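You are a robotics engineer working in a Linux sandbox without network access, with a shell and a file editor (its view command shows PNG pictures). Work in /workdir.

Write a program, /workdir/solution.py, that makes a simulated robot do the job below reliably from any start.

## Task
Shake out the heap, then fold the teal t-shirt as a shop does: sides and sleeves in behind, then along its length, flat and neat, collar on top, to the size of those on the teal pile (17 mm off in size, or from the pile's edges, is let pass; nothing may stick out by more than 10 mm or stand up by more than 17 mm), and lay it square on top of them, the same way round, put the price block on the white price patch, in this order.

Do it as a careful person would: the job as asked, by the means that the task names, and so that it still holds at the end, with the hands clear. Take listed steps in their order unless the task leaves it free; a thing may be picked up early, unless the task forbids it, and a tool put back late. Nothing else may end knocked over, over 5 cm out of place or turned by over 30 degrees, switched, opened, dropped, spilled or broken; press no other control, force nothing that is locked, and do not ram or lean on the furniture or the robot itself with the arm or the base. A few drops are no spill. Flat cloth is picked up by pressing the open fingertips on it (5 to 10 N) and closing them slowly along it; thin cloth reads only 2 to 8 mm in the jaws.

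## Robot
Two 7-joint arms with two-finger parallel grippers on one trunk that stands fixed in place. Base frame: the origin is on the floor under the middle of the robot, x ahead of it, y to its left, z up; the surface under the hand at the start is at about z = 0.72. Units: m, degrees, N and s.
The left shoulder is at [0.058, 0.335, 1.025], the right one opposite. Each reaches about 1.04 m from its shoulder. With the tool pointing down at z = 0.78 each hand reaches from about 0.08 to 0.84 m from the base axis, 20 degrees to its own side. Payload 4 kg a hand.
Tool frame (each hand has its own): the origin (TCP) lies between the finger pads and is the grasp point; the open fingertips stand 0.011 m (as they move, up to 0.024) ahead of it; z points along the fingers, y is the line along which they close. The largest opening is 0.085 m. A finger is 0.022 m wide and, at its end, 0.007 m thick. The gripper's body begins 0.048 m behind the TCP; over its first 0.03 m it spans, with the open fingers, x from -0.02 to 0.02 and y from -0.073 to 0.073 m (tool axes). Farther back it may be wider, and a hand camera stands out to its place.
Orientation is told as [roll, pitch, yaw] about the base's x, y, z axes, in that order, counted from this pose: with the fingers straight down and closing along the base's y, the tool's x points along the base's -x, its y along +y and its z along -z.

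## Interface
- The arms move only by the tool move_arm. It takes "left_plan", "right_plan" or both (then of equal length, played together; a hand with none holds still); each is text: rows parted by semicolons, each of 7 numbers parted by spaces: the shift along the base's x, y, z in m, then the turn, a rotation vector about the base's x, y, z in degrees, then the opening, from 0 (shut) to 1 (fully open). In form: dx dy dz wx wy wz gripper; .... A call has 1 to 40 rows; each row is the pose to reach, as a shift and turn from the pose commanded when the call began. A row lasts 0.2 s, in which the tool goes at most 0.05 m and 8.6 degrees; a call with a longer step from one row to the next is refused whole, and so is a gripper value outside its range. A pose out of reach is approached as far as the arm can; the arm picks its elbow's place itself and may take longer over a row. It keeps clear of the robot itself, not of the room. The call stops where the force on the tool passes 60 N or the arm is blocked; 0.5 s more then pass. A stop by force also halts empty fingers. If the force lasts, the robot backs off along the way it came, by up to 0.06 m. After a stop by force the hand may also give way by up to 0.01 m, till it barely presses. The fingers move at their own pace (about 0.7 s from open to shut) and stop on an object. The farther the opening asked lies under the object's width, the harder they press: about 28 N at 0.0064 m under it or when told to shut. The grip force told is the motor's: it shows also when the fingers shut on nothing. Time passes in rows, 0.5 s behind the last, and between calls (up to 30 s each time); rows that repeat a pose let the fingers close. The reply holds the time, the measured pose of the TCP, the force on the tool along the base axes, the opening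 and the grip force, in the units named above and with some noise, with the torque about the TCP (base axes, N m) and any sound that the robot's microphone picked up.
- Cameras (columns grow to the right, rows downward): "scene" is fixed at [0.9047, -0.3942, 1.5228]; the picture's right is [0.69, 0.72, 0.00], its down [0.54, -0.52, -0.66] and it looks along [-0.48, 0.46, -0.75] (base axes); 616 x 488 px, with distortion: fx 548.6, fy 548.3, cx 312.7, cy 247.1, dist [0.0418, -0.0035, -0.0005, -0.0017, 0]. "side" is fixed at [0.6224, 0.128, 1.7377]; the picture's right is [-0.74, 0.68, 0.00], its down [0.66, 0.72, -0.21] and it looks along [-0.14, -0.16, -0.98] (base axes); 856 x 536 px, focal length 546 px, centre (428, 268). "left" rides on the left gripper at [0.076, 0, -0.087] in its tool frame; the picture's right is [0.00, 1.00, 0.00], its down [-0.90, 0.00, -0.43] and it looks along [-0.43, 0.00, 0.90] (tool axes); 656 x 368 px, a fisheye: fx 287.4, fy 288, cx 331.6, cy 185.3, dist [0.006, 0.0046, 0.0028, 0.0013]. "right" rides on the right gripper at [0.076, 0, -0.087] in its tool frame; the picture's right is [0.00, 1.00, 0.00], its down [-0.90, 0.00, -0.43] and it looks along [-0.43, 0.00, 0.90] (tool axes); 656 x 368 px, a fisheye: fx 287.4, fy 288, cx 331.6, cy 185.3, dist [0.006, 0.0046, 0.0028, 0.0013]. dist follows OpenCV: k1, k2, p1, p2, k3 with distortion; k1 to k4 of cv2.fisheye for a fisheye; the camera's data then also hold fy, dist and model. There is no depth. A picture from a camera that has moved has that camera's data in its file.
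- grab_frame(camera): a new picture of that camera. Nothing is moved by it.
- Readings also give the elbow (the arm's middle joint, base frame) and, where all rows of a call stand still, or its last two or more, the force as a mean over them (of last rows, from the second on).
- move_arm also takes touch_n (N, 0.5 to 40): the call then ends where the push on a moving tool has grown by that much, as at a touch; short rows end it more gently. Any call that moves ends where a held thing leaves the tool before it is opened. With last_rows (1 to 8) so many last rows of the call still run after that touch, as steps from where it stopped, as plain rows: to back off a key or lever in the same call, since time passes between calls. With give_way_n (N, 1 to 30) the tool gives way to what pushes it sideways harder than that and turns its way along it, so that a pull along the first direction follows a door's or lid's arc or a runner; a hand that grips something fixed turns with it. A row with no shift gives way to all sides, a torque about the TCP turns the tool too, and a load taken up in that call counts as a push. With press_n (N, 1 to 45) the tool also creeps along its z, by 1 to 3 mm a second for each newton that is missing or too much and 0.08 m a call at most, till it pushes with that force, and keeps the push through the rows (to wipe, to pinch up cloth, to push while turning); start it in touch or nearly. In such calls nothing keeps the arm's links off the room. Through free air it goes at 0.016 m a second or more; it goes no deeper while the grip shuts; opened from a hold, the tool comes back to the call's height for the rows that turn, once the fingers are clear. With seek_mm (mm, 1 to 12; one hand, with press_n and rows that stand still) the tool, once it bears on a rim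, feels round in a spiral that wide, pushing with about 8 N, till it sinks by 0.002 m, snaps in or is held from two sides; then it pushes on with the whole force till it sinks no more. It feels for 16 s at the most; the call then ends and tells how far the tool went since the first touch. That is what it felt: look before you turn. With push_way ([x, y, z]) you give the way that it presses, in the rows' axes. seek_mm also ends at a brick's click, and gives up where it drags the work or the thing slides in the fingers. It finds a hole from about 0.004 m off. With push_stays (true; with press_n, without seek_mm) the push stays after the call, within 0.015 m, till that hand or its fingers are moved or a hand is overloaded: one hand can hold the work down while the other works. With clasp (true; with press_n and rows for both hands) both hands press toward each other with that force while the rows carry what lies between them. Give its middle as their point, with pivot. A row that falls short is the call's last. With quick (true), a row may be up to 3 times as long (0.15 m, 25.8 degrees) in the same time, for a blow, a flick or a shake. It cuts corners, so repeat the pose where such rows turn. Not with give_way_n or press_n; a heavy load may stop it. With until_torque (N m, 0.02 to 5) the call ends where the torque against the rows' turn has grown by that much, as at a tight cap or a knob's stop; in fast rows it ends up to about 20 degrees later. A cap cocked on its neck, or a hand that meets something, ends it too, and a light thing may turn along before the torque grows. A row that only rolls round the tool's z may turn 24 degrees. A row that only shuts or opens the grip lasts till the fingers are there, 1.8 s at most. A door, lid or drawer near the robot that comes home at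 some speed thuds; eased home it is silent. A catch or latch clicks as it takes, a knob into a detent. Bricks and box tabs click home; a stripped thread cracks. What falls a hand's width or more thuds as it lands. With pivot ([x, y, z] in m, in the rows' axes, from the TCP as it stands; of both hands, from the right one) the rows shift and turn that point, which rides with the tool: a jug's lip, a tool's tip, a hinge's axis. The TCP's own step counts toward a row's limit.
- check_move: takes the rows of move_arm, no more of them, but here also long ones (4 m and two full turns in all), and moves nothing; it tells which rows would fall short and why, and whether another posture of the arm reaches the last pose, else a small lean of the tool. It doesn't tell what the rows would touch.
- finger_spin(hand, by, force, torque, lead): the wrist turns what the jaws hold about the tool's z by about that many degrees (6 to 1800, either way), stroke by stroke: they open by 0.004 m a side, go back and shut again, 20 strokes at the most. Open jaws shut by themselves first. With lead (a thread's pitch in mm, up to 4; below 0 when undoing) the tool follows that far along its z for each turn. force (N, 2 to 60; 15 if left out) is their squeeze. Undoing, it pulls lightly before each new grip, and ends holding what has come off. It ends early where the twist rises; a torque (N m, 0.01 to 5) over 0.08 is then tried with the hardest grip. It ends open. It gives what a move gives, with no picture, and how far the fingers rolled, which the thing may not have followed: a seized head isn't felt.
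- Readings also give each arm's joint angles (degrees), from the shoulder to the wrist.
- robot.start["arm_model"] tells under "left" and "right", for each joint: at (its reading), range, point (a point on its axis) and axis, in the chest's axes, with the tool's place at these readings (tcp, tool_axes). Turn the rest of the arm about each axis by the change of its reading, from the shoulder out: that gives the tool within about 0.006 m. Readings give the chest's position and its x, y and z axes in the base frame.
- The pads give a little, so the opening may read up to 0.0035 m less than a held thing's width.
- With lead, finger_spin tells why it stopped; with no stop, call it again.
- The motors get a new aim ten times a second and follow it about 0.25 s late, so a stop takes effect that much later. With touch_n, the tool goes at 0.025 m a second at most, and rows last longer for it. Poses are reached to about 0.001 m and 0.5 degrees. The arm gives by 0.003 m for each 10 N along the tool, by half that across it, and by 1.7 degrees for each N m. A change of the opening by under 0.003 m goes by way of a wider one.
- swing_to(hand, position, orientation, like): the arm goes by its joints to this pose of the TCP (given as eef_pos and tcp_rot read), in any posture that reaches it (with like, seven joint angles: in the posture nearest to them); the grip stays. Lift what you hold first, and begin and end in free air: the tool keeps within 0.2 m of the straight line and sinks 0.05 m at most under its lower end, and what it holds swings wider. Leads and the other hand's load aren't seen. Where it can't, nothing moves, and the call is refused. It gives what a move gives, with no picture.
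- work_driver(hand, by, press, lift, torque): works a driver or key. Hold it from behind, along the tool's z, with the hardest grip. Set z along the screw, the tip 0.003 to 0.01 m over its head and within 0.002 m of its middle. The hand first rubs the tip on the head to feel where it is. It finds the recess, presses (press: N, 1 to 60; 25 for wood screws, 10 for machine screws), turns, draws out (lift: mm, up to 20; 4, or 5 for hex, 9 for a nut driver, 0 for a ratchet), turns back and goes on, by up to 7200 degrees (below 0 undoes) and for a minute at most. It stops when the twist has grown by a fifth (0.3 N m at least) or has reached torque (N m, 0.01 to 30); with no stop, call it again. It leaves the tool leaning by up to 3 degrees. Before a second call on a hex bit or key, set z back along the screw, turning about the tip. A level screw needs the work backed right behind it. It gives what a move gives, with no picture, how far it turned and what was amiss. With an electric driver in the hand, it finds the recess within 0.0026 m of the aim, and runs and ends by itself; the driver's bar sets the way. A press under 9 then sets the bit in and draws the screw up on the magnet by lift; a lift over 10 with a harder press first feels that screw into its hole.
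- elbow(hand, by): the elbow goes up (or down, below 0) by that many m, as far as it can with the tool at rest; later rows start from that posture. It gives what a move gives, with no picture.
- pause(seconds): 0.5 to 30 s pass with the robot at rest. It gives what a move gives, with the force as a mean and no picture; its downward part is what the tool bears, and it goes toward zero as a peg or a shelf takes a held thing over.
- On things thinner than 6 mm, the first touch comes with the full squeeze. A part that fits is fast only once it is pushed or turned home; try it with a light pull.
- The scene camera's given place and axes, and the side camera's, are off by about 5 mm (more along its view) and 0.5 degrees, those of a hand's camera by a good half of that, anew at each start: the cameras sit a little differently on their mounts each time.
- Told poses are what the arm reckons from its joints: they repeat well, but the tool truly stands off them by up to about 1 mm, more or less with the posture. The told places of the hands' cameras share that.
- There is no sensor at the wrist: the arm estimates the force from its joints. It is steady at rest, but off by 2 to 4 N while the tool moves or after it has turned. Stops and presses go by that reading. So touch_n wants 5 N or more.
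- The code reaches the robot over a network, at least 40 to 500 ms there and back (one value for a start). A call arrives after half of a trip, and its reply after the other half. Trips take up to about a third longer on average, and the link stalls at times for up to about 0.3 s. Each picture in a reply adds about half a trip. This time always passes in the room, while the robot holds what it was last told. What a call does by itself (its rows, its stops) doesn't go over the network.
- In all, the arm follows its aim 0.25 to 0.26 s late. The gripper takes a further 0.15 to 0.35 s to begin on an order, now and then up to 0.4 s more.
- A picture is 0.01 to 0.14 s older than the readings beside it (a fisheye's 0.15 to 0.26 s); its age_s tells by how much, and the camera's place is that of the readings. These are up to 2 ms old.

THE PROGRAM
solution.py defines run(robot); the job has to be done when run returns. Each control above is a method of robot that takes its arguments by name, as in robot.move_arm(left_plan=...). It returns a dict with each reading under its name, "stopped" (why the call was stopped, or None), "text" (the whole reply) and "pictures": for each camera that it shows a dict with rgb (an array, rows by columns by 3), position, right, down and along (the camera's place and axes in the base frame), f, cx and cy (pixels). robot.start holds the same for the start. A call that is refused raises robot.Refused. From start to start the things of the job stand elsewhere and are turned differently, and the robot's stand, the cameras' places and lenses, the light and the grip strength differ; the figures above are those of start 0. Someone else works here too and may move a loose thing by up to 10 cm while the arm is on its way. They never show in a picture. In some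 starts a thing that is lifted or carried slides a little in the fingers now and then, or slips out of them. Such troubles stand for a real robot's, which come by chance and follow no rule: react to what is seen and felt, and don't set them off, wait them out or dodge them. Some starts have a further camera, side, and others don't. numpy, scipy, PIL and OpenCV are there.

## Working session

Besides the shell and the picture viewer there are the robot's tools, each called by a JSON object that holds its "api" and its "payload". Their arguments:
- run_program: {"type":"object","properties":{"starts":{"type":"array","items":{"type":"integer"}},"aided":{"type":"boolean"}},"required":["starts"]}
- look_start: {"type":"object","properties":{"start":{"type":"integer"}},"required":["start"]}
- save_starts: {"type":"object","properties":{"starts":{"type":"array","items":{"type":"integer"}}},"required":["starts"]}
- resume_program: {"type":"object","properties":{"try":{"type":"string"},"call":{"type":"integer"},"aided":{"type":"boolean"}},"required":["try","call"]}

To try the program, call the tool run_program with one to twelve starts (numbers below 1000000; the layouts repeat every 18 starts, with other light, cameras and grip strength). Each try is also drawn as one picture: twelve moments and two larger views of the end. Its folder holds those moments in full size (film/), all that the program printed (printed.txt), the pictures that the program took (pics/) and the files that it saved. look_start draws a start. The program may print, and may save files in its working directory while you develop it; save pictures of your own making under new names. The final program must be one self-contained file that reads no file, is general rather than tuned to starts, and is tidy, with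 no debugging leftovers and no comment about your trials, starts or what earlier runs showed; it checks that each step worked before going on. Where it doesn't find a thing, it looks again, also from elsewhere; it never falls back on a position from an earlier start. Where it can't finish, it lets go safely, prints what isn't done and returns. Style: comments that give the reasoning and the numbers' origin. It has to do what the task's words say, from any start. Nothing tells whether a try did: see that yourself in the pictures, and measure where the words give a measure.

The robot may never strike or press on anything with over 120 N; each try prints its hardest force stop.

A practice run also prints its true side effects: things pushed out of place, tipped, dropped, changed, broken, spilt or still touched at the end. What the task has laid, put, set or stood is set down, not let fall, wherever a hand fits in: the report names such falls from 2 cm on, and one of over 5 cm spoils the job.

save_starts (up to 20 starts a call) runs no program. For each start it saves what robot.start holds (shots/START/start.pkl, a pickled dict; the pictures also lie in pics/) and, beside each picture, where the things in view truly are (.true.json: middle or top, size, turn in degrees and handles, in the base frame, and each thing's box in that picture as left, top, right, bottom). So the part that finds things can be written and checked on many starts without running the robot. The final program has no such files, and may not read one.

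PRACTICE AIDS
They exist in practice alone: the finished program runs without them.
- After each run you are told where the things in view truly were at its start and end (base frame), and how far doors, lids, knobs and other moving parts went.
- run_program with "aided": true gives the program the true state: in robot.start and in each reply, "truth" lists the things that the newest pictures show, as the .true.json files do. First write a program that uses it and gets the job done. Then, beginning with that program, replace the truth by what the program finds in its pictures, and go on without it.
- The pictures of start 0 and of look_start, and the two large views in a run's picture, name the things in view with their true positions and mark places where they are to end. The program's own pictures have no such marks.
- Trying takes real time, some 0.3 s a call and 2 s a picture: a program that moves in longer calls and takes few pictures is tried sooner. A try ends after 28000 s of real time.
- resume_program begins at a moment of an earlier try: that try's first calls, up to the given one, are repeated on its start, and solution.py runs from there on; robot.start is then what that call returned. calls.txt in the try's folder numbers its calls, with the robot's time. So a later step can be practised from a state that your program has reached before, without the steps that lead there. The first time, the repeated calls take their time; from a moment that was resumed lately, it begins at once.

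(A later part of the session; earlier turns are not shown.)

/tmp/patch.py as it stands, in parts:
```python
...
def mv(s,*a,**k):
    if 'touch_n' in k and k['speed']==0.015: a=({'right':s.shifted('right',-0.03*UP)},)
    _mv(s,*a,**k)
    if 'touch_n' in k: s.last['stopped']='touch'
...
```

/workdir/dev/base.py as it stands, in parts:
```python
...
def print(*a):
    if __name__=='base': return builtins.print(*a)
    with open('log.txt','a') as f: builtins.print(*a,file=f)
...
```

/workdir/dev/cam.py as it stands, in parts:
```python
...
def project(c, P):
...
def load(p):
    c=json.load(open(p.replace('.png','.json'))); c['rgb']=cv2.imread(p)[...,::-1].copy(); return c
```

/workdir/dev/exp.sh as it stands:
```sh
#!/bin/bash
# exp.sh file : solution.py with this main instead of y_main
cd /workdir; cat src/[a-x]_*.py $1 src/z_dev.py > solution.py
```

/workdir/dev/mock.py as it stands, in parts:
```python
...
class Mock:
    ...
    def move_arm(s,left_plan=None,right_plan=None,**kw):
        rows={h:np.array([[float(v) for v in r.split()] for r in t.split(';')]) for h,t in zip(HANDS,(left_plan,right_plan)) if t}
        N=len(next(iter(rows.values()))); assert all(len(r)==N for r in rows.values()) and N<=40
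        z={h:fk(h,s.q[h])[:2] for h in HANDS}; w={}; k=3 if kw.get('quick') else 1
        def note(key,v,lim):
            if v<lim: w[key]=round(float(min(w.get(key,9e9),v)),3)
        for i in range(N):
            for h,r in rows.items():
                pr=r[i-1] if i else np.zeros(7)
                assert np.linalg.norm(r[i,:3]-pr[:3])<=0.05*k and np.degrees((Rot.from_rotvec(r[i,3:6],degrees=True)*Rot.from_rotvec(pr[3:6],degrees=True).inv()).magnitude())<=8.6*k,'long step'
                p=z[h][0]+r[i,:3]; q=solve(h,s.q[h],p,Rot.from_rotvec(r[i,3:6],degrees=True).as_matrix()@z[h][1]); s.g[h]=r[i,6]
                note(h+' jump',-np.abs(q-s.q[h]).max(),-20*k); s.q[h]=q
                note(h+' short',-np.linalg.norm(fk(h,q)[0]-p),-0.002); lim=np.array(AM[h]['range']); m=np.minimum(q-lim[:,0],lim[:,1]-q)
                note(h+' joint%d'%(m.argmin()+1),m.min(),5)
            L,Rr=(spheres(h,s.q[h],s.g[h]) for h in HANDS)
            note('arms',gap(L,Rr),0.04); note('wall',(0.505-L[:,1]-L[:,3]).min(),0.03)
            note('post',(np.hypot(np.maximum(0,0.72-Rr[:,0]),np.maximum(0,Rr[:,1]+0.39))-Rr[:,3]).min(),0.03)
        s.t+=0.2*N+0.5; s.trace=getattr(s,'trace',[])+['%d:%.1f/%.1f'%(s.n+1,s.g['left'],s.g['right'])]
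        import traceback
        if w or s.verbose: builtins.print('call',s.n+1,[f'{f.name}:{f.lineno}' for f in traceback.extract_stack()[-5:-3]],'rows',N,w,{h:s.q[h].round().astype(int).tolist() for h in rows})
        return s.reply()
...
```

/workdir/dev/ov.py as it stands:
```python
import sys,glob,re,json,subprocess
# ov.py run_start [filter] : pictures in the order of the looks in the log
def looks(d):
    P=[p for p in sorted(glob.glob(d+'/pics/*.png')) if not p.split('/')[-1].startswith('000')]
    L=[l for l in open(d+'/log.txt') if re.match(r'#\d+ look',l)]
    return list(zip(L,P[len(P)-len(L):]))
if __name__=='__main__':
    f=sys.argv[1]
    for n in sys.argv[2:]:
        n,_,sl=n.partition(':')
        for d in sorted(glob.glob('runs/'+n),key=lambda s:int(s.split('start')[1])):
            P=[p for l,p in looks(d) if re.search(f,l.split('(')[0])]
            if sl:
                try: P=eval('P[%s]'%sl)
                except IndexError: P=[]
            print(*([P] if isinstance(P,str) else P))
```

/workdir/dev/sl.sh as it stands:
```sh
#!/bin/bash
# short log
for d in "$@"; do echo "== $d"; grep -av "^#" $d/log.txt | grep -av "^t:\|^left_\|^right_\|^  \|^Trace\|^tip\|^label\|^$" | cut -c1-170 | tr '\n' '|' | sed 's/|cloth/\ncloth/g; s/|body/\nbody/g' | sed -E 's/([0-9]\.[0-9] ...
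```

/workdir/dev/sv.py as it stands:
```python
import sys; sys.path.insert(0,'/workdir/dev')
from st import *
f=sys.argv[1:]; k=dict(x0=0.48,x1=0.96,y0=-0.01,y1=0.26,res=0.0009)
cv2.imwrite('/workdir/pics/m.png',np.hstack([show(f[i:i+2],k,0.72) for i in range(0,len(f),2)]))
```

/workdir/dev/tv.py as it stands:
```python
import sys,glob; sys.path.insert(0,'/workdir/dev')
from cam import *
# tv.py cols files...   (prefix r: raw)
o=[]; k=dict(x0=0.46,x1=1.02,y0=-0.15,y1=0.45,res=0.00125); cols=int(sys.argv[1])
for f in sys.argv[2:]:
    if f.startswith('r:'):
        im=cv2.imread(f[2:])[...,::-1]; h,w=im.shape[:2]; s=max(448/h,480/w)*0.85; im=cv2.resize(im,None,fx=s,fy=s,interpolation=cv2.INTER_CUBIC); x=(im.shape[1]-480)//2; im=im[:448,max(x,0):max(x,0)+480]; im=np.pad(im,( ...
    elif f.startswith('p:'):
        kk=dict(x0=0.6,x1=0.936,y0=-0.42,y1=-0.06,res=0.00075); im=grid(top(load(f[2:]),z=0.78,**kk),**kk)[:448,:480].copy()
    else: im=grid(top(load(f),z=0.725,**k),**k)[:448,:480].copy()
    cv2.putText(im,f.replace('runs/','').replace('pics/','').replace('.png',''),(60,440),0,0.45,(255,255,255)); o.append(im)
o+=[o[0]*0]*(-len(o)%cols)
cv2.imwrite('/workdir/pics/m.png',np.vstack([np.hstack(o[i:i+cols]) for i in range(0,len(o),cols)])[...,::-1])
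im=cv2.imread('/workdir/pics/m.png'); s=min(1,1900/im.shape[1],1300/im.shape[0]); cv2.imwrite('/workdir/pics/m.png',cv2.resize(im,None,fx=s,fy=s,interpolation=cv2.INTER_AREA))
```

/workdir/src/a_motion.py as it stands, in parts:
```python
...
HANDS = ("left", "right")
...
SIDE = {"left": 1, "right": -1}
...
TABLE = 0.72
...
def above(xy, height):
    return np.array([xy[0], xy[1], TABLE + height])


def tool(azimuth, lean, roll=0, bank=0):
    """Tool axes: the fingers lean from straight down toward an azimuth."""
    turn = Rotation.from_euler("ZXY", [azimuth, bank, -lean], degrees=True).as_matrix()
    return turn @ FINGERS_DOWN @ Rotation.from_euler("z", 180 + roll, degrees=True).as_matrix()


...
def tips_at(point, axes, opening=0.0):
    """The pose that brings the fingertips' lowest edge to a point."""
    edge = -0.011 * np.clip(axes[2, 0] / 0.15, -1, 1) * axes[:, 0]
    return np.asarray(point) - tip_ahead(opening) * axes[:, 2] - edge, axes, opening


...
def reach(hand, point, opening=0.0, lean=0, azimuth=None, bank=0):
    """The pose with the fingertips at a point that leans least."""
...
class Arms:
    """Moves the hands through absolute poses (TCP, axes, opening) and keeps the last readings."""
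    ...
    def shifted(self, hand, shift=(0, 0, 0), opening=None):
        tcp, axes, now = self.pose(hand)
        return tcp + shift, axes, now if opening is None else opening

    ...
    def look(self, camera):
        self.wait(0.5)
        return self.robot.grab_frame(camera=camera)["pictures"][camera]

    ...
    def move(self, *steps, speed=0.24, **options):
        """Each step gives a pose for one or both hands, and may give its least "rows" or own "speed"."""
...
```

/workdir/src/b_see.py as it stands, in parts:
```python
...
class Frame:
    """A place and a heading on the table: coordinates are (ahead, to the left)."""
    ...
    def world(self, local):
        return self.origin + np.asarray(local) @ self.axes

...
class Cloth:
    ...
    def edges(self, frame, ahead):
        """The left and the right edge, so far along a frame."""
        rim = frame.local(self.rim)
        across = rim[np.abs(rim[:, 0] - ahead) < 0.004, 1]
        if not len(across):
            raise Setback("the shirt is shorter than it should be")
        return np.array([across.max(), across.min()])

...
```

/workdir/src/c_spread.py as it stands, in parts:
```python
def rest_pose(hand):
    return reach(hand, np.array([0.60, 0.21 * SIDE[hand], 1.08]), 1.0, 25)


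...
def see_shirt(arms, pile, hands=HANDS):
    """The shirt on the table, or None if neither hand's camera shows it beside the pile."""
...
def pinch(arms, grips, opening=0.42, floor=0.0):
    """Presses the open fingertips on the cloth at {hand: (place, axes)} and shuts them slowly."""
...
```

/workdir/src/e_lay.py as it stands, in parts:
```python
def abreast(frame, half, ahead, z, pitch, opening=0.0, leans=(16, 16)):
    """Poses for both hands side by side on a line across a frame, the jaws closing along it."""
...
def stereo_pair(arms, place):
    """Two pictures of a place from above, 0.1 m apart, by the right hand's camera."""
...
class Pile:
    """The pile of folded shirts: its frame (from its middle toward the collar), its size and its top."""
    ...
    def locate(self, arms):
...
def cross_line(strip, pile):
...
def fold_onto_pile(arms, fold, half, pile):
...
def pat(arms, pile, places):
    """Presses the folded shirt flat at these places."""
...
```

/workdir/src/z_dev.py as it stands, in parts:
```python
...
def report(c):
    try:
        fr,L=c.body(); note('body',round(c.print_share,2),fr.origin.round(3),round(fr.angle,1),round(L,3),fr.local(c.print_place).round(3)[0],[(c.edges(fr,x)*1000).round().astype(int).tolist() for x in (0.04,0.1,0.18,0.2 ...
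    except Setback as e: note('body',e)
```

View /workdir/pics/m.png

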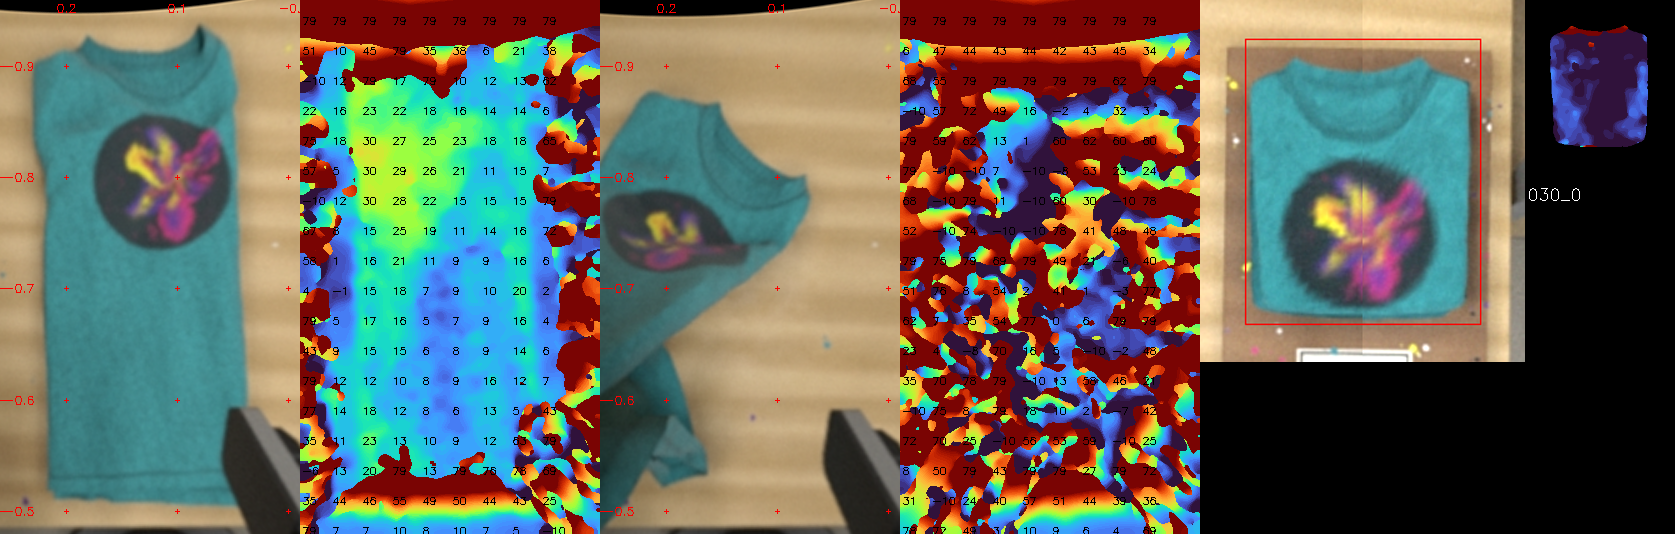

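```bash
cd /workdir && grep -a "^#\(1[89]\|2[0-9]\)" runs/030_start0/log.txt | cut -d@ -f1 | cut -c1-260; ls runs/030_start0/film; python3 dev/tv.py 4 $(ls runs/030_start0/film/* | sed -n '6,11p' | sed 's/^/r:/') $(python3 dev/ov.py 'left st ' 030_start0:2: | sed 's/runs/r:runs/g')
```

```text
#18 look left st ([[0.525, 0.17, 0.722], [0.511, 0.099, 0.721], [0.824, 0.182, 0.725], [0.842, 0.119, 0.721]], 'neck', [0.925, 0.124, 0.722], 'top', 0.751, 'open', 0.52)
#19 move_  real 126 t 168.7  | l [0.854, 0.224, 0.75] w8.4 g0 F[-1, 3, 1] | r [0.605, -0.209, 1.095] w85.3 g0 F[-1, 1, 0] 
#20 move_  real 224 t 177.4  | l [0.642, 0.043, 0.748] w8.8 g1 F[-2, 4, 10] | r [0.605, -0.209, 1.095] w85.3 g0 F[-2, 0, 0] 
#21 move_  real 267 t 180.7  | l [0.56, 0.042, 0.776] w8.4 g0 F[-1, 3, -5] | r [0.605, -0.209, 1.095] w85.3 g0 F[0, -1, 0] 
#22 move_ st real 295 t 182.8  | l [0.645, 0.19, 1.015] w85.3 g0 F[0, 3, -4] | r [0.606, -0.208, 1.094] w85.3 g0 F[-2, -2, 0] 
#23 pause st real 306 t 184.0  | l [0.646, 0.19, 1.014] w85.3 g0 F[0, 2, -4] | r [0.606, -0.208, 1.094] w85.3 g0 F[-2, -2, 0] 
#24 look left st ([[0.569, 0.201, 0.79], [0.631, 0.192, 0.907], [0.788, 0.219, 0.725], [0.77, 0.149, 0.721]], 'neck', [0.831, 0.117, 0.722], 'top', 1.004, 'open', 0.31)
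#25 move_ st real 323 t 186.2  | l [0.647, 0.091, 1.014] w85.3 g0 F[-1, 2, -4] | r [0.605, -0.209, 1.095] w85.3 g0 F[-2, 0, -1] 
#26 pause st real 330 t 187.4  | l [0.647, 0.091, 1.014] w85.3 g0 F[-1, 2, -4] | r [0.605, -0.209, 1.095] w85.3 g0 F[-1, 0, -1] 
#27 look left st ([[0.585, 0.126, 0.783], [0.62, 0.094, 0.906], [0.779, 0.215, 0.725], [0.769, 0.148, 0.721]], 'neck', [0.834, 0.117, 0.722], 'top', 1.003, 'open', 0.31)
#28 move_ see_shirt/overview real 353 t 190.2  | l [0.565, 0.335, 1.054] w85.3 g0 F[-1, 3, -4] | r [0.592, 0.058, 1.136] w85.3 g0 F[-2, -1, -1] 
#29 pause see_shirt/overview real 359 t 191.4  | l [0.565, 0.335, 1.054] w85.3 g0 F[-1, 3, -5] | r [0.592, 0.058, 1.135] w85.3 g0 F[-2, -1, 0] 
00_142s.png
01_150s.png
02_150s.png
03_159s.png
04_159s.png
05_169s.png
06_169s.png
07_181s.png
08_181s.png
09_190s.png
10_190s.png
11_192s.png
```

View /workdir/pics/m.png

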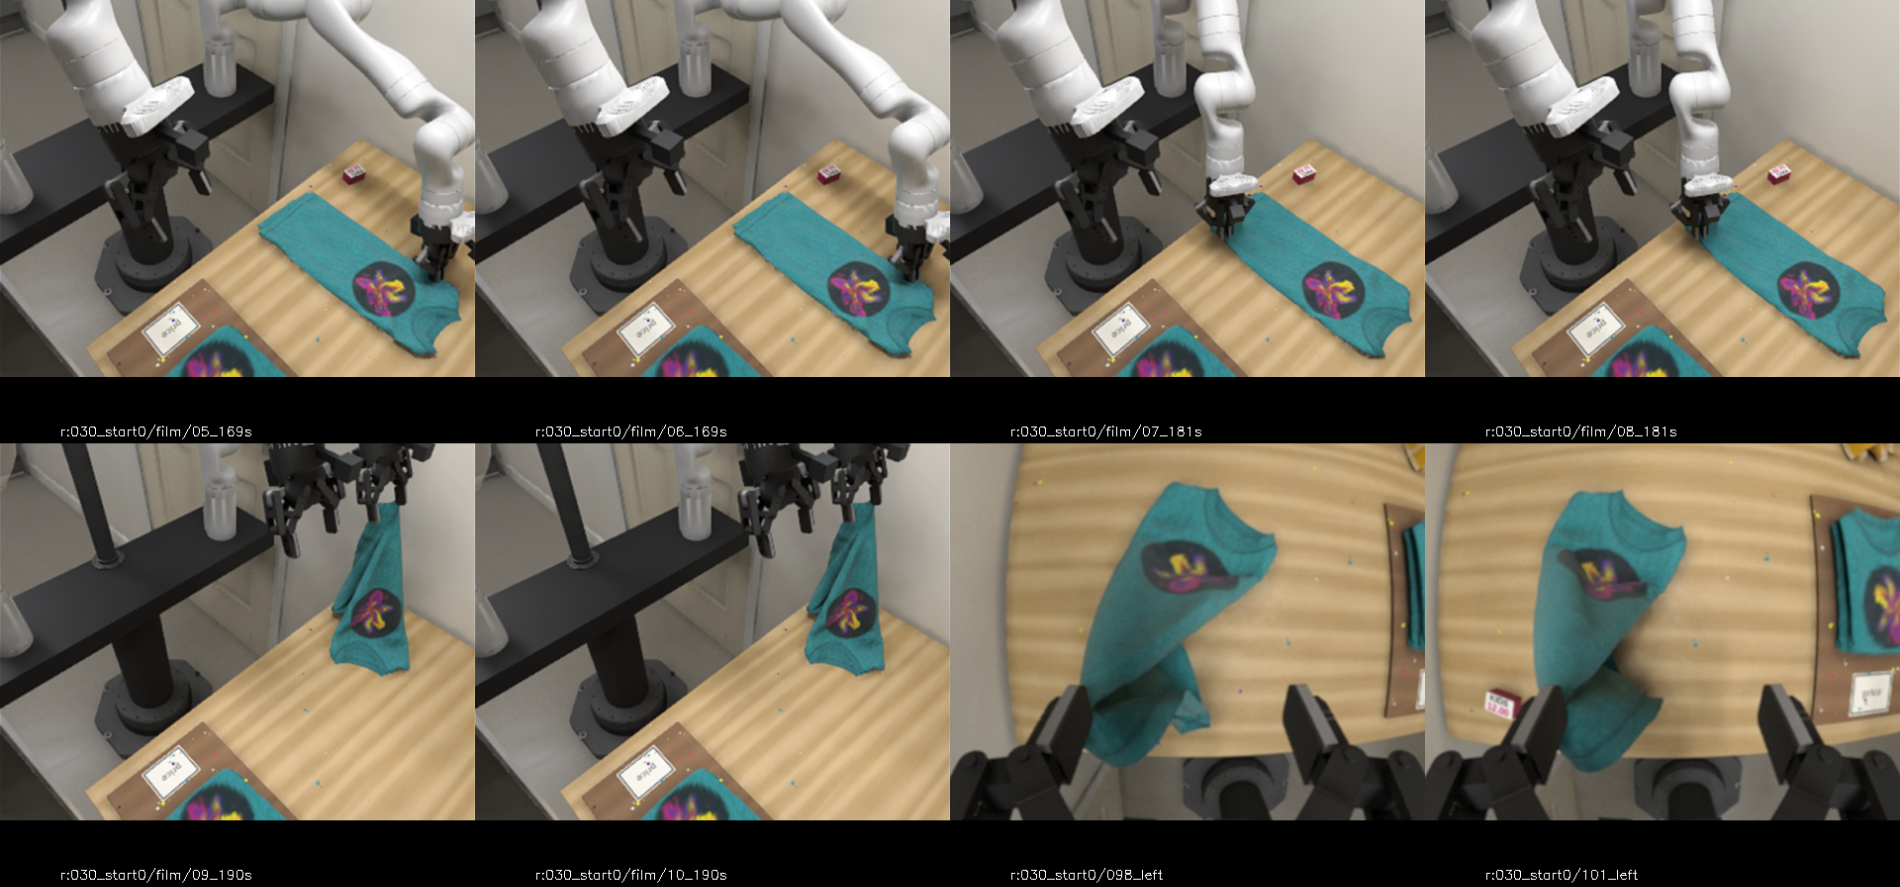

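```bash
cd /workdir && cat > /tmp/m1.py <<'EOF'
def st(arms):
    for y in (0.19, 0.09):
        arms.move({"left": tips_at([0.64, y, 1.0], tool(0, 23), 1.0), "right": rest_pose("right")}); arms.look("left")
def snag(arms):
    arms.move({"left": tips_at([0.66, 0.15, 1.0], tool(0, 23), 1.0), "right": rest_pose("right")}); arms.look("left")
    for way in ((0, 0, 0.12), (0, -0.12, 0), (0.12, 0, 0)):
        out, back = {"left": arms.shifted("left", way)}, {"left": arms.shifted("left")}
        arms.move(out, back, out, back, back, speed=0.7, quick=True); arms.look("left")
def main(robot):
    arms = Arms(robot)
    if robot.start["t"] > 185: return snag(arms)
    pile = Pile.__new__(Pile); pile.top = 0.769; pile.locate(arms)
    strip = see_shirt(arms, pile); report(strip)
    fold, half = cross_line(strip, pile)
    steps = []
    for s in (0, 1):
        for x in (-0.15, -0.11, -0.07, 0.06, 0.09, 0.12, 0.15, 0.18)[::1 - 2 * s]:
            place = fold.world((x, strip.edges(fold, x)[s] - (0.007, -0.007)[s]))
            axes = reach("left", above(place, 0), 0.1, 15)[1]
            steps += [{"left": tips_at(above(place, z), axes, 0.1)} for z in (0.04, 0.01, 0.002, 0.002, 0.04)]
    arms.move(*steps)
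    st(arms)
    strip = see_shirt(arms, pile, ("right",)); report(strip)
    fold_onto_pile(arms, *cross_line(strip, pile), pile)
    stereo_pair(arms, pile.frame.origin)
EOF
dev/exp.sh /tmp/m1.py; tail -2 runs/030_start0/calls.txt
```

```text
76 191.4 s pause
77 191.6 s grab_frame
```

{"api": "resume_program", "payload": {"try": "022_start0", "call": 47, "aided": true}}

```text
start 0: the program ran to its end; ended at 224 s after 36 calls; force stops 0; side effects: none; picture: runs/031_start0/film.png
truly, at the start (base frame, m): teal t-shirt middle [0.745, 0.146, 0.752], its own corners (two of the hem, then the upper outer ends) [[0.666, 0.141, 0.721], [0.738, 0.151, 0.721], [0.794, 0.048, 0.721], [0.69, 0.223, 0.721]], the middle of its top edge [0.829, 0.124, 0.725], 20% lying open; price block middle [0.563, 0.337, 0.735], turned -105.0 degrees; white price patch top [0.568, -0.25, 0.729], turned -90.0 degrees; market board middle [0.703, -0.251, 0.724], turned -90.0 degrees; folded teal t-shirt middle [0.751, -0.254, 0.76], turned -89.0 degrees; folded teal t-shirt middle [0.749, -0.251, 0.739], turned -92.0 degrees
truly, at the end (base frame, m): teal t-shirt middle [0.755, -0.258, 0.783], its own corners (two of the hem, then the upper outer ends) [[0.825, -0.197, 0.786], [0.843, -0.328, 0.778], [0.809, -0.217, 0.79], [0.807, -0.267, 0.775]], the middle of its top edge [0.864, -0.278, 0.771], 30% lying open; price block middle [0.563, 0.337, 0.735], turned -105.0 degrees; white price patch top [0.568, -0.25, 0.729], turned -90.0 degrees; folded teal t-shirt middle [0.751, -0.254, 0.76], turned -89.0 degrees; folded teal t-shirt middle [0.749, -0.251, 0.739], turned -92.0 degrees; market board middle [0.703, -0.251, 0.724], turned -90.0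 degrees
```

```bash
cd /workdir; dev/sl.sh runs/031*; python3 dev/sv.py $(python3 dev/ov.py 'left st ' 030_start0::2 031_start0); cp pics/m.png pics/m2.png; python3 dev/pm.py 031; python3 -c "
import cv2,numpy as np
a,b=cv2.imread('pics/m2.png'),cv2.imread('pics/m.png'); cv2.imwrite('pics/m.png',np.hstack([a,np.pad(b,((0,a.shape[0]-b.shape[0]),(0,0),(0,0)))]))"
```

```text
== runs/031_start0
pile [ 0.748 -0.253] 0.8 [0.228 0.184]
body 0.91 [0.524 0.135] -4.1 0.435 0.277 [[87, -96], [92, -90], [100, -80], [106, -70], [121, -62]]|fold [0.703 0.131] 3.0 0.049
body 0.94 [0.525 0.13 ] -2.5 0.432 0.279 [[90, -97], [94, -93], [99, -84], [106, -76], [121, -68]]|fold [0.709 0.129] 4.0 0.051|
031_start0 ends [-110.  121.] edges [[89, -95], [92, -103], [95, -111], [97, -114], [97, -113]] W 211 print [-11. -29.] top ['0.808']
```

View /workdir/pics/m.png

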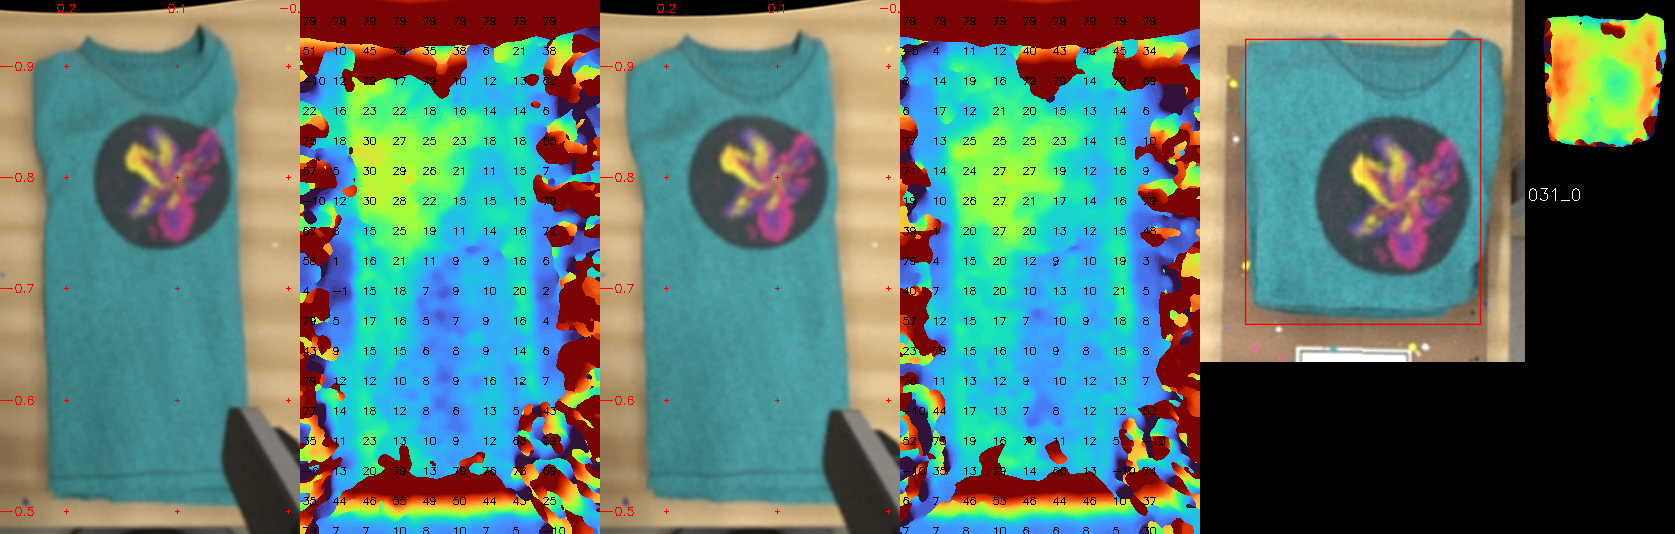

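```bash
cd /workdir && cat > /tmp/t.py <<'EOF'
import sys,glob,json; sys.path.insert(0,'/workdir/dev'); sys.path.insert(0,'/workdir')
from cam import *
from ov import looks
F=['start0/pics/000_side.png']+[p for l,p in looks('runs/031_start0') if 'right' in p][1:3]
o=[]
for f in F:
    c=load(f); im=c['rgb'][...,::-1].copy()
    for (x,y),col in (((0.72,-0.39),(0,0,255)),((0.72,-0.43),(0,255,0)),((0.76,-0.39),(255,0,0)),((0.76,-0.43),(0,255,255))):
        for z in np.arange(0.5,1.3,0.05):
            u=project(c,[x,y,z]); cv2.circle(im,(int(u[0]),int(u[1])),2,col,-1)
    o.append(im[:368,:400] if 'side' in f else im[:,256:])
cv2.imwrite('pics/m.png',cv2.resize(np.hstack(o),None,fx=1.4,fy=1.4))
EOF
python3 /tmp/t.py
```

```text
(no output)
```

View /workdir/pics/m.png

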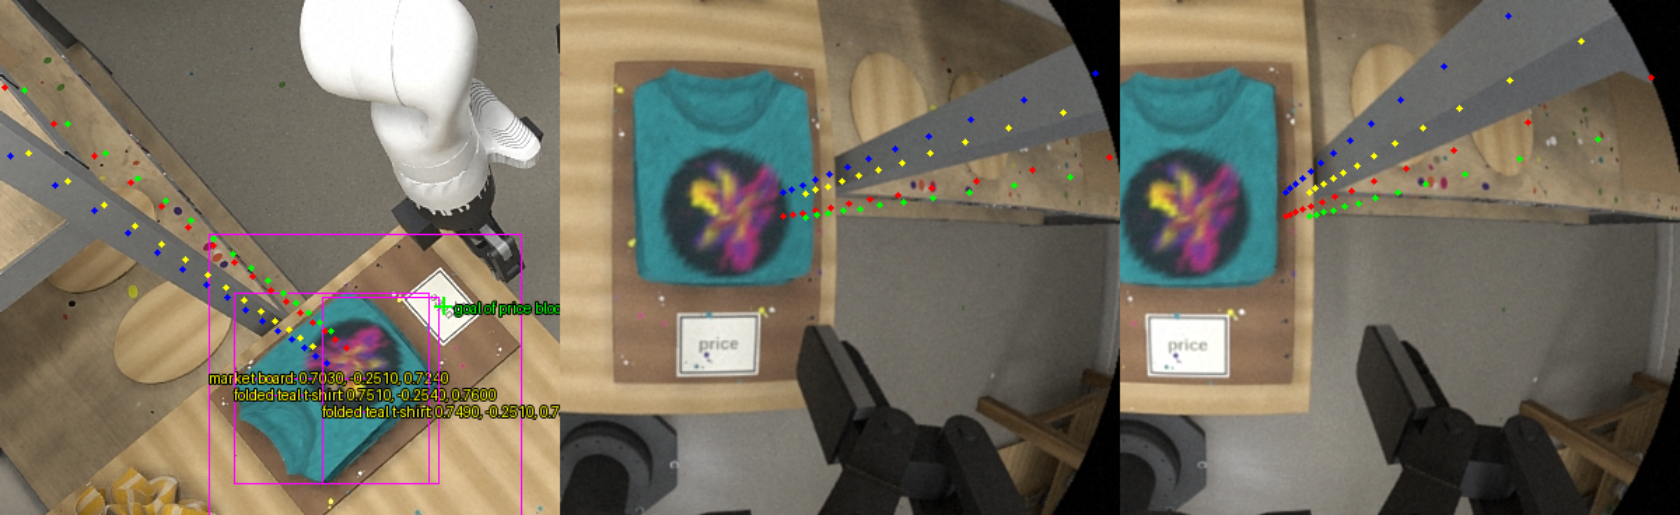

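```bash
cd /workdir && sed -i 's/0.72-Rr\[:,0\]/0.745-Rr[:,0]/; s/Rr\[:,1\]+0.39/Rr[:,1]+0.405/' dev/mock.py && cat > /tmp/m2.py <<'EOF'
def main(robot):
    arms = Arms(robot)
    pile = Pile.__new__(Pile); pile.top = 0.769; pile.frame = Frame((0.748, -0.253), 0.8); pile.size = np.array([0.228, 0.184])
    note("pile [0.748 -0.253] 0.8 fold_onto_pile", V)
    fold, half = Frame((0.703, 0.131), 3.0), 0.089 - V.get("inset", 0.04)
    leans = V.get("pinch", (26, 14))
    grips = abreast(fold, half, 0, TABLE, 0, leans=leans)
    arms.move(abreast(fold, half + 0.06, -0.06, TABLE + 0.2, 0, 0.55, leans))
    pinch(arms, {h: (fold.world((0, SIDE[h] * half)), grips[h][1]) for h in HANDS}, V.get("open", 0.55))
    peel = V.get("peel", ((0.02, 0.05, 5), (0.1, 0.10, 30), (0.2, 0.17, 45), (0.22, 0.24, 55), (0.2, 0.31, 55)))
    near = Frame(pile.frame.world((0.012 - pile.size[0] / 2, 0)), pile.frame.angle)
    def at(x, z, pitch, opening=0.0, leans=V["leans"], **pace):
        return {**abreast(near, half, x, pile.top + z, pitch, opening, leans), **pace}
    arms.move(*(abreast(fold, half, x, TABLE + z, pitch, leans=leans) for x, z, pitch in peel),
              at(0.225, 0.26, 68, speed=0.24), at(0.225, 0.245, 68, rows=3), speed=0.15)
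    if V.get("look"): arms.look("left")
    arms.move(*(at(*p) for p in V.get("lay", ((0.22, 0.195, 64), (0.13, 0.10, 48), (0.04, 0.035, 45), (0.014, 0.008, 45)))), speed=0.15)
    arms.move(at(0.011, 0.013, 45, 0.3, rows=2), at(0.008, 0.016, 45, 0.3, rows=2), at(-0.03, 0.018, 45, 0.3, rows=4), at(-0.045, 0.1, 45, 0.3))
    if V.get("squeeze"):
        def by(x, gap, z): return abreast(pile.frame, gap, x, pile.top + z, 55, 0.0, (30, 0))
        for x in V["squeeze"]:
            arms.move(by(x, 0.125, 0.07), by(x, 0.125, 0.008), {**by(x, 0.078, 0.008), "rows": 4}, by(x, 0.078, 0.008), by(x, 0.12, 0.008), by(x, 0.12, 0.07))
    arms.move({"left": reach("left", np.array([0.62, 0.1, 0.95]), 1.0, 50)})
    stereo_pair(arms, pile.frame.origin)
    if V.get("pat"):
        pat(arms, pile, pile.frame.world([(s * x, s * 0.06) for s in (1, -1) for x in (-0.08, -0.025, 0.025, 0.08)]))
        stereo_pair(arms, pile.frame.origin)
EOF
cat > dev/var.sh <<'EOF'
#!/bin/bash
cd /workdir; (echo "V = dict($2)"; cat $1) > /tmp/mv.py; dev/exp.sh /tmp/mv.py
EOF
chmod +x dev/var.sh
for v in 'leans=(42,16)' 'leans=(30,10),inset=0.022,pinch=(22,14)' 'leans=(28,14),squeeze=(0.06,),pat=1'; do dev/var.sh /tmp/m2.py "$v"; RESUME=1 python3 dev/mock.py 3 /tmp/patch.py | cut -c1-200; done
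```

```text
call 2 ['main:839', 'pinch:466'] rows 13 {'arms': 0.036} {'left': [6, 63, 10, 62, -41, 60, -72], 'right': [20, 72, -21, 40, 4, 55, 68]}
call 3 ['<module>:56', 'main:844'] rows 28 {'arms': 0.022, 'post': 0.024} {'left': [14, 67, -45, 52, -51, -6, -13], 'right': [-23, 45, -28, 88, 40, -17, 71]}
call 4 ['<module>:56', 'main:847'] rows 13 {'post': 0.025} {'left': [6, 83, -65, 87, -30, -35, -32], 'right': [-18, 48, -13, 120, 32, -31, 77]}
mock ok, t 26.8 calls 12 1:0.6/0.6 2:0.0/0.0 5:0.3/0.3 6:1.0/0.3 7:1.0/1.0
call 3 ['<module>:56', 'main:844'] rows 28 {'post': 0.02} {'left': [29, 59, -13, 55, -57, -9, -36], 'right': [-12, 41, -12, 90, 34, -20, 67]}
call 4 ['<module>:56', 'main:847'] rows 13 {'post': 0.021} {'left': [23, 65, -35, 87, -41, -31, -55], 'right': [-8, 46, -1, 121, 27, -34, 73]}
mock ok, t 26.6 calls 12 1:0.6/0.6 2:0.0/0.0 5:0.3/0.3 6:1.0/0.3 7:1.0/1.0
call 2 ['main:839', 'pinch:466'] rows 13 {'arms': 0.036} {'left': [6, 63, 10, 62, -41, 60, -72], 'right': [20, 72, -21, 40, 4, 55, 68]}
call 3 ['<module>:56', 'main:844'] rows 28 {'arms': 0.022, 'left jump': -26.198, 'post': 0.029} {'left': [40, 60, 11, 51, -81, -2, -30], 'right': [-18, 43, -21, 89, 38, -19, 68]}
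call 4 ['<module>:56', 'main:847'] rows 13 {'arms': 0.026, 'post': 0.03, 'left jump': -23.142} {'left': [68, 66, 41, 85, -137, 22, -12], 'right': [-13, 47, -8, 121, 30, -33, 75]}
call 5 ['<module>:56', 'main:848'] rows 10 {'arms': 0.026} {'left': [73, 51, 39, 94, -130, 14, -13], 'right': [-19, 30, -14, 130, 36, -25, 68]}
call 6 ['<module>:56', 'main:852'] rows 15 {'post': 0.005} {'left': [54, 68, 47, 75, -136, 31, -7], 'right': [-3, 49, 4, 100, 16, -25, 76]}
call 7 ['<module>:56', 'main:853'] rows 13 {'post': 0.01} {'left': [73, 57, 91, 119, -112, 61, 85]}
call 8 ['main:854', 'stereo_pair:682'] rows 12 {'post': 0.022} {'left': [56, 43, 105, 100, -62, 77, 53], 'right': [48, 31, 53, 80, -27, 58, 6]}
mock ok, t 46.5 calls 21 1:0.6/0.6 2:0.0/0.0 5:0.3/0.3 6:0.0/0.0 7:1.0/0.0 8:1.0/1.0 14:1.0/0.1 16:1.0/1.0
```

```bash
cd /workdir && python3 - <<'EOF'
import glob,re
for d in sorted(glob.glob('runs/029*')+glob.glob('runs/031*')):
    R=[]
    for l in open(d+'/log.txt'):
        if '@' in l:
            a=eval(l.split('@')[1].replace(') (','),(')); R.append((a[0][0][1],l.split()[2][-28:],a[0][1]))
            if 'fold_onto' in l and ('t4' in d or '031' in d): print('   ',[round(v) for v in a[0][1]],[round(v) for v in a[1][1]])
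    print(d,max(R[2:]))
EOF
dev/var.sh /tmp/m2.py 'leans=(42,16),look=1'
```

```text
runs/029_start1 (0.3622, '/spread_by_tips/lay_diagonal', [-4.5, 53.0, -0.3, 88.3, 0.0, 8.5, 0.9])
runs/029_start10 (0.3439, 'ut/spread_by_shoulders/pinch', [-1.5, 51.3, -0.8, 95.5, 9.3, 3.1, -8.4])
runs/029_start13 (0.367, '/spread_by_tips/lay_diagonal', [-5.4, 53.1, -1.5, 87.7, 4.6, 9.2, -3.3])
runs/029_start14 (0.3512, 'old_sides/see_shirt/overview', [-11.3, 11.0, -12.4, 98.6, 3.3, 45.3, -2.1])
runs/029_start2 (0.346, '/spread_by_tips/lay_diagonal', [-1.8, 51.9, 1.6, 90.8, -10.3, 7.3, 10.3])
    [0, 47, 7, 59, -31, 80, -73] [21, 53, -15, 45, 0, 75, 56]
    [5, 68, 6, 50, -34, 67, -73] [22, 72, -16, 40, 0, 55, 61]
    [-3, 50, -12, 58, -46, 29, -40] [33, 57, 8, 40, 19, 29, 50]
    [42, 60, 19, 52, -65, -2, -54] [1, 43, -1, 85, 33, -18, 61]
    [37, 61, -15, 82, -47, -24, -70] [6, 47, 10, 117, 27, -33, 68]
    [20, 24, -2, 118, -3, -13, 4] [2, 27, 4, 125, 35, -18, 61]
runs/029_start4 (0.3559, '/spread_by_tips/lay_diagonal', [-3.6, 52.2, -1.0, 90.5, 2.4, 7.4, -1.0])
runs/029_start5 (0.372, '/spread_by_tips/lay_diagonal', [-6.2, 53.7, -1.1, 86.1, 1.6, 10.1, -0.5])
runs/029_start7 (0.357, '/spread_by_tips/lay_diagonal', [-3.7, 52.9, 1.1, 88.0, -6.2, 9.4, 6.5])
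    [6, 43, 20, 70, -40, 76, -72] [18, 56, -21, 40, 4, 78, 65]
    [8, 64, 17, 62, -47, 62, -70] [20, 74, -21, 37, 4, 57, 69]
    [2, 45, 1, 68, -65, 25, -31] [27, 58, -5, 39, 19, 25, 63]
    [28, 61, -20, 52, -68, -12, -20] [6, 40, 10, 92, 22, -22, 64]
    [24, 66, -37, 85, -44, -32, -51] [10, 46, 14, 123, 19, -36, 67]
    [10, 25, -16, 118, -25, -14, 28] [8, 24, 11, 130, 26, -21, 64]
runs/031_start0 (0.3261, 'fold_onto_pile', [1.7, 44.8, 0.6, 67.6, -64.8, 24.6, -31.3])
```

{"api": "resume_program", "payload": {"try": "022_start0", "call": 47, "aided": true}}

```text
start 0: the program ran to its end; ended at 178 s after 14 calls; force stops 0; side effects: none; picture: runs/032_start0/film.png
truly, at the start (base frame, m): teal t-shirt middle [0.745, 0.146, 0.752], its own corners (two of the hem, then the upper outer ends) [[0.666, 0.141, 0.721], [0.738, 0.151, 0.721], [0.794, 0.048, 0.721], [0.69, 0.223, 0.721]], the middle of its top edge [0.829, 0.124, 0.725], 20% lying open; price block middle [0.563, 0.337, 0.735], turned -105.0 degrees; white price patch top [0.568, -0.25, 0.729], turned -90.0 degrees; market board middle [0.703, -0.251, 0.724], turned -90.0 degrees; folded teal t-shirt middle [0.751, -0.254, 0.76], turned -89.0 degrees; folded teal t-shirt middle [0.749, -0.251, 0.739], turned -92.0 degrees
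truly, at the end (base frame, m): teal t-shirt middle [0.754, -0.251, 0.784], its own corners (two of the hem, then the upper outer ends) [[0.817, -0.191, 0.782], [0.825, -0.275, 0.781], [0.805, -0.196, 0.788], [0.805, -0.259, 0.778]], the middle of its top edge [0.871, -0.263, 0.765], 30% lying open; price block middle [0.563, 0.337, 0.735], turned -105.0 degrees; white price patch top [0.568, -0.25, 0.729], turned -90.0 degrees; folded teal t-shirt middle [0.751, -0.254, 0.76], turned -89.0 degrees; folded teal t-shirt middle [0.749, -0.251, 0.739], turned -92.0 degrees; market board middle [0.703, -0.251, 0.724], turned -90.0 degrees; bottle of black paint middle [0.893, -0.558, 1.179], turned -101.0 degrees; bottle cap middle [0.893, -0.558, 1.256], turned -101.0 degrees
```

```bash
cd /workdir && dev/var.sh /tmp/m2.py 'leans=(30,10),inset=0.022,pinch=(22,14),open=0.42,look=1'
```

```text
(no output)
```

{"api": "resume_program", "payload": {"try": "022_start0", "call": 47, "aided": true}}

```text
start 0: the program ran to its end; ended at 180 s after 14 calls; force stops 0; side effects: none; picture: runs/033_start0/film.png
truly, at the start (base frame, m): teal t-shirt middle [0.745, 0.146, 0.752], its own corners (two of the hem, then the upper outer ends) [[0.666, 0.141, 0.721], [0.738, 0.151, 0.721], [0.794, 0.048, 0.721], [0.69, 0.223, 0.721]], the middle of its top edge [0.829, 0.124, 0.725], 20% lying open; price block middle [0.563, 0.337, 0.735], turned -105.0 degrees; white price patch top [0.568, -0.25, 0.729], turned -90.0 degrees; market board middle [0.703, -0.251, 0.724], turned -90.0 degrees; folded teal t-shirt middle [0.751, -0.254, 0.76], turned -89.0 degrees; folded teal t-shirt middle [0.749, -0.251, 0.739], turned -92.0 degrees
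truly, at the end (base frame, m): teal t-shirt middle [0.763, -0.258, 0.78], its own corners (two of the hem, then the upper outer ends) [[0.823, -0.141, 0.747], [0.823, -0.359, 0.736], [0.839, -0.254, 0.771], [0.838, -0.207, 0.773]], the middle of its top edge [0.869, -0.284, 0.762], 34% lying open; price block middle [0.563, 0.337, 0.735], turned -105.0 degrees; white price patch top [0.568, -0.25, 0.729], turned -90.0 degrees; bottle of white paint middle [0.837, -0.48, 1.179], turned -99.0 degrees; folded teal t-shirt middle [0.751, -0.254, 0.76], turned -89.0 degrees; folded teal t-shirt middle [0.749, -0.251, 0.739], turned -92.0 degrees; market board middle [0.703, -0.251, 0.724], turned -90.0 degrees
```

```bash
cd /workdir && dev/var.sh /tmp/m2.py 'leans=(34,14),squeeze=(0.06,),pat=1'; sed -i 's/55, 0.0, (30, 0))/55, 0.0, (36, -5))/' solution.py; RESUME=1 python3 dev/mock.py 3 /tmp/patch.py | cut -c1-200; python3 dev/pm.py 031 032 033
```

```text
call 2 ['main:839', 'pinch:466'] rows 13 {'arms': 0.036} {'left': [6, 63, 10, 62, -41, 60, -72], 'right': [20, 72, -21, 40, 4, 55, 68]}
call 3 ['<module>:56', 'main:844'] rows 28 {'arms': 0.022, 'post': 0.029} {'left': [24, 62, -26, 52, -57, -10, -25], 'right': [-18, 43, -21, 89, 38, -19, 68]}
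call 4 ['<module>:56', 'main:847'] rows 13 {'post': 0.03, 'arms': 0.04} {'left': [18, 70, -46, 86, -37, -33, -48], 'right': [-13, 47, -8, 121, 30, -33, 75]}
call 5 ['<module>:56', 'main:848'] rows 10 {'arms': 0.04} {'left': [19, 57, -48, 95, -49, -36, -46], 'right': [-19, 30, -14, 130, 36, -25, 68]}
call 6 ['<module>:56', 'main:852'] rows 15 {'post': 0.009} {'left': [7, 72, -47, 73, -27, -19, -41], 'right': [4, 49, 11, 101, 6, -25, 80]}
call 7 ['<module>:56', 'main:853'] rows 13 {'post': 0.014} {'left': [19, 24, -3, 117, -3, -11, 4]}
call 8 ['main:854', 'stereo_pair:682'] rows 12 {'post': 0.026} {'left': [5, 11, 7, 99, -3, 46, 3], 'right': [51, 33, 60, 81, -33, 60, 10]}
mock ok, t 46.5 calls 21 1:0.6/0.6 2:0.0/0.0 5:0.3/0.3 6:0.0/0.0 7:1.0/0.0 8:1.0/1.0 14:1.0/0.1 16:1.0/1.0
031_start0 ends [-110.  121.] edges [[89, -95], [92, -103], [95, -111], [97, -114], [97, -113]] W 211 print [-11. -29.] top ['0.808']
032_start0 ends [-110.  132.] edges [[88, -97], [89, -100], [98, -101], [104, -103], [103, -100]] W 207 print [ -1. -26.] top ['0.811']
033_start0 ends [-110.  118.] edges [[90, -100], [103, -112], [112, -122], [119, -124], [119, -121]] W 243 print [ -2. -32.] top ['0.807']
```

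View /workdir/pics/m.png

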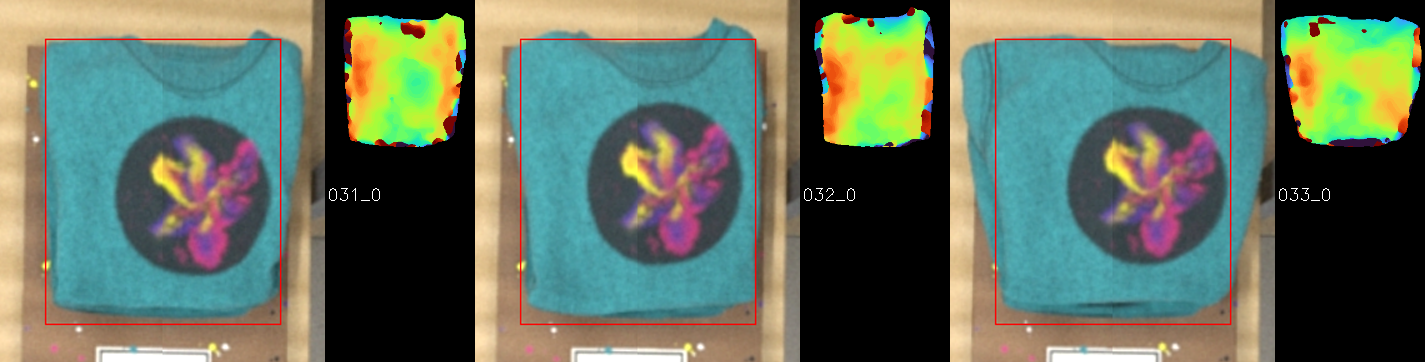

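```bash
cd /workdir && dev/var.sh /tmp/m2.py 'leans=(48,16),inset=0.054,pinch=(36,14),look=1'; RESUME=1 python3 dev/mock.py 3 /tmp/patch.py | cut -c1-200; grep -a "^#[23] " runs/03[23]_start0/log.txt | cut -c1-400;  python3 dev/tv.py 2 r:$(python3 dev/ov.py left 032_start0) r:$(python3 dev/ov.py left 033_start0)
```

```text
call 2 ['main:839', 'pinch:466'] rows 13 {'arms': 0.032} {'left': [1, 65, 6, 62, -49, 62, -63], 'right': [22, 74, -20, 38, 4, 56, 67]}
call 3 ['<module>:56', 'main:844'] rows 28 {'arms': 0.017} {'left': [17, 67, -33, 47, -79, 8, 6], 'right': [-19, 44, -24, 89, 40, -18, 68]}
call 9 ['main:854', 'stereo_pair:682'] rows 13 {'wall': -0.019} {'left': [-51, 26, -73, 97, -142, -54, 148], 'right': [35, 26, 29, 80, -10, 54, -6]}
call 12 ['main:854', 'stereo_pair:682'] rows 3 {'wall': -0.019} {'left': [-51, 26, -73, 97, -142, -54, 148], 'right': [23, 24, 28, 84, -14, 52, 7]}
mock ok, t 27.300000000000004 calls 14 1:0.6/0.6 2:0.0/0.0 7:0.3/0.3 8:1.0/0.3 9:1.0/1.0
runs/032_start0/log.txt:#2 move_ pinch real 71 t 151.8  | l [0.7, 0.18, 0.758] w5.7 g28 F[-1, 4, -3] | r [0.703, 0.084, 0.758] w5.7 g20 F[-1, 0, 0] @ ([0.4341, 0.2909, 1.2139], [6.7, 63.1, 12.8, 62.3, -43.9, 61.4, -70.2]) ([0.432, -0.186, 1.158], [21.9, 71.8, -14.7, 40.4, -3.2, 55.3, 70.5])
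runs/032_start0/log.txt:#3 move_  real 164 t 158.8  | l [0.848, -0.195, 1.023] w4.8 g28 F[0, 4, -4] | r [0.848, -0.3, 1.023] w4.8 g19 F[-1, 2, 0] @ ([0.4368, 0.2422, 1.1899], [14.2, 67.5, -45.0, 51.3, -54.0, -5.6, -10.1]) ([0.33, -0.4658, 1.3181], [-25.6, 46.4, -32.4, 88.6, 35.1, -15.6, 78.3])
runs/033_start0/log.txt:#2 move_ pinch real 63 t 153.3  | l [0.699, 0.196, 0.758] w3.2 g28 F[-1, 3, -4] | r [0.704, 0.067, 0.758] w4.0 g6 F[-2, -1, 0] @ ([0.4311, 0.2879, 1.2189], [7.4, 62.4, 13.2, 62.2, -39.4, 60.6, -73.1]) ([0.433, -0.191, 1.161], [21.2, 71.4, -14.0, 40.8, -3.0, 56.6, 71.0])
runs/033_start0/log.txt:#3 move_  real 125 t 160.3  | l [0.846, -0.182, 1.024] w2.7 g28 F[-1, 4, -3] | r [0.851, -0.318, 1.024] w3.6 g6 F[-1, 1, 0] @ ([0.3808, 0.1682, 1.2429], [27.7, 59.0, -15.4, 54.9, -58.2, -9.7, -32.4]) ([0.329, -0.4118, 1.3381], [-15.7, 42.2, -17.3, 90.1, 27.8, -18.9, 75.5])
```

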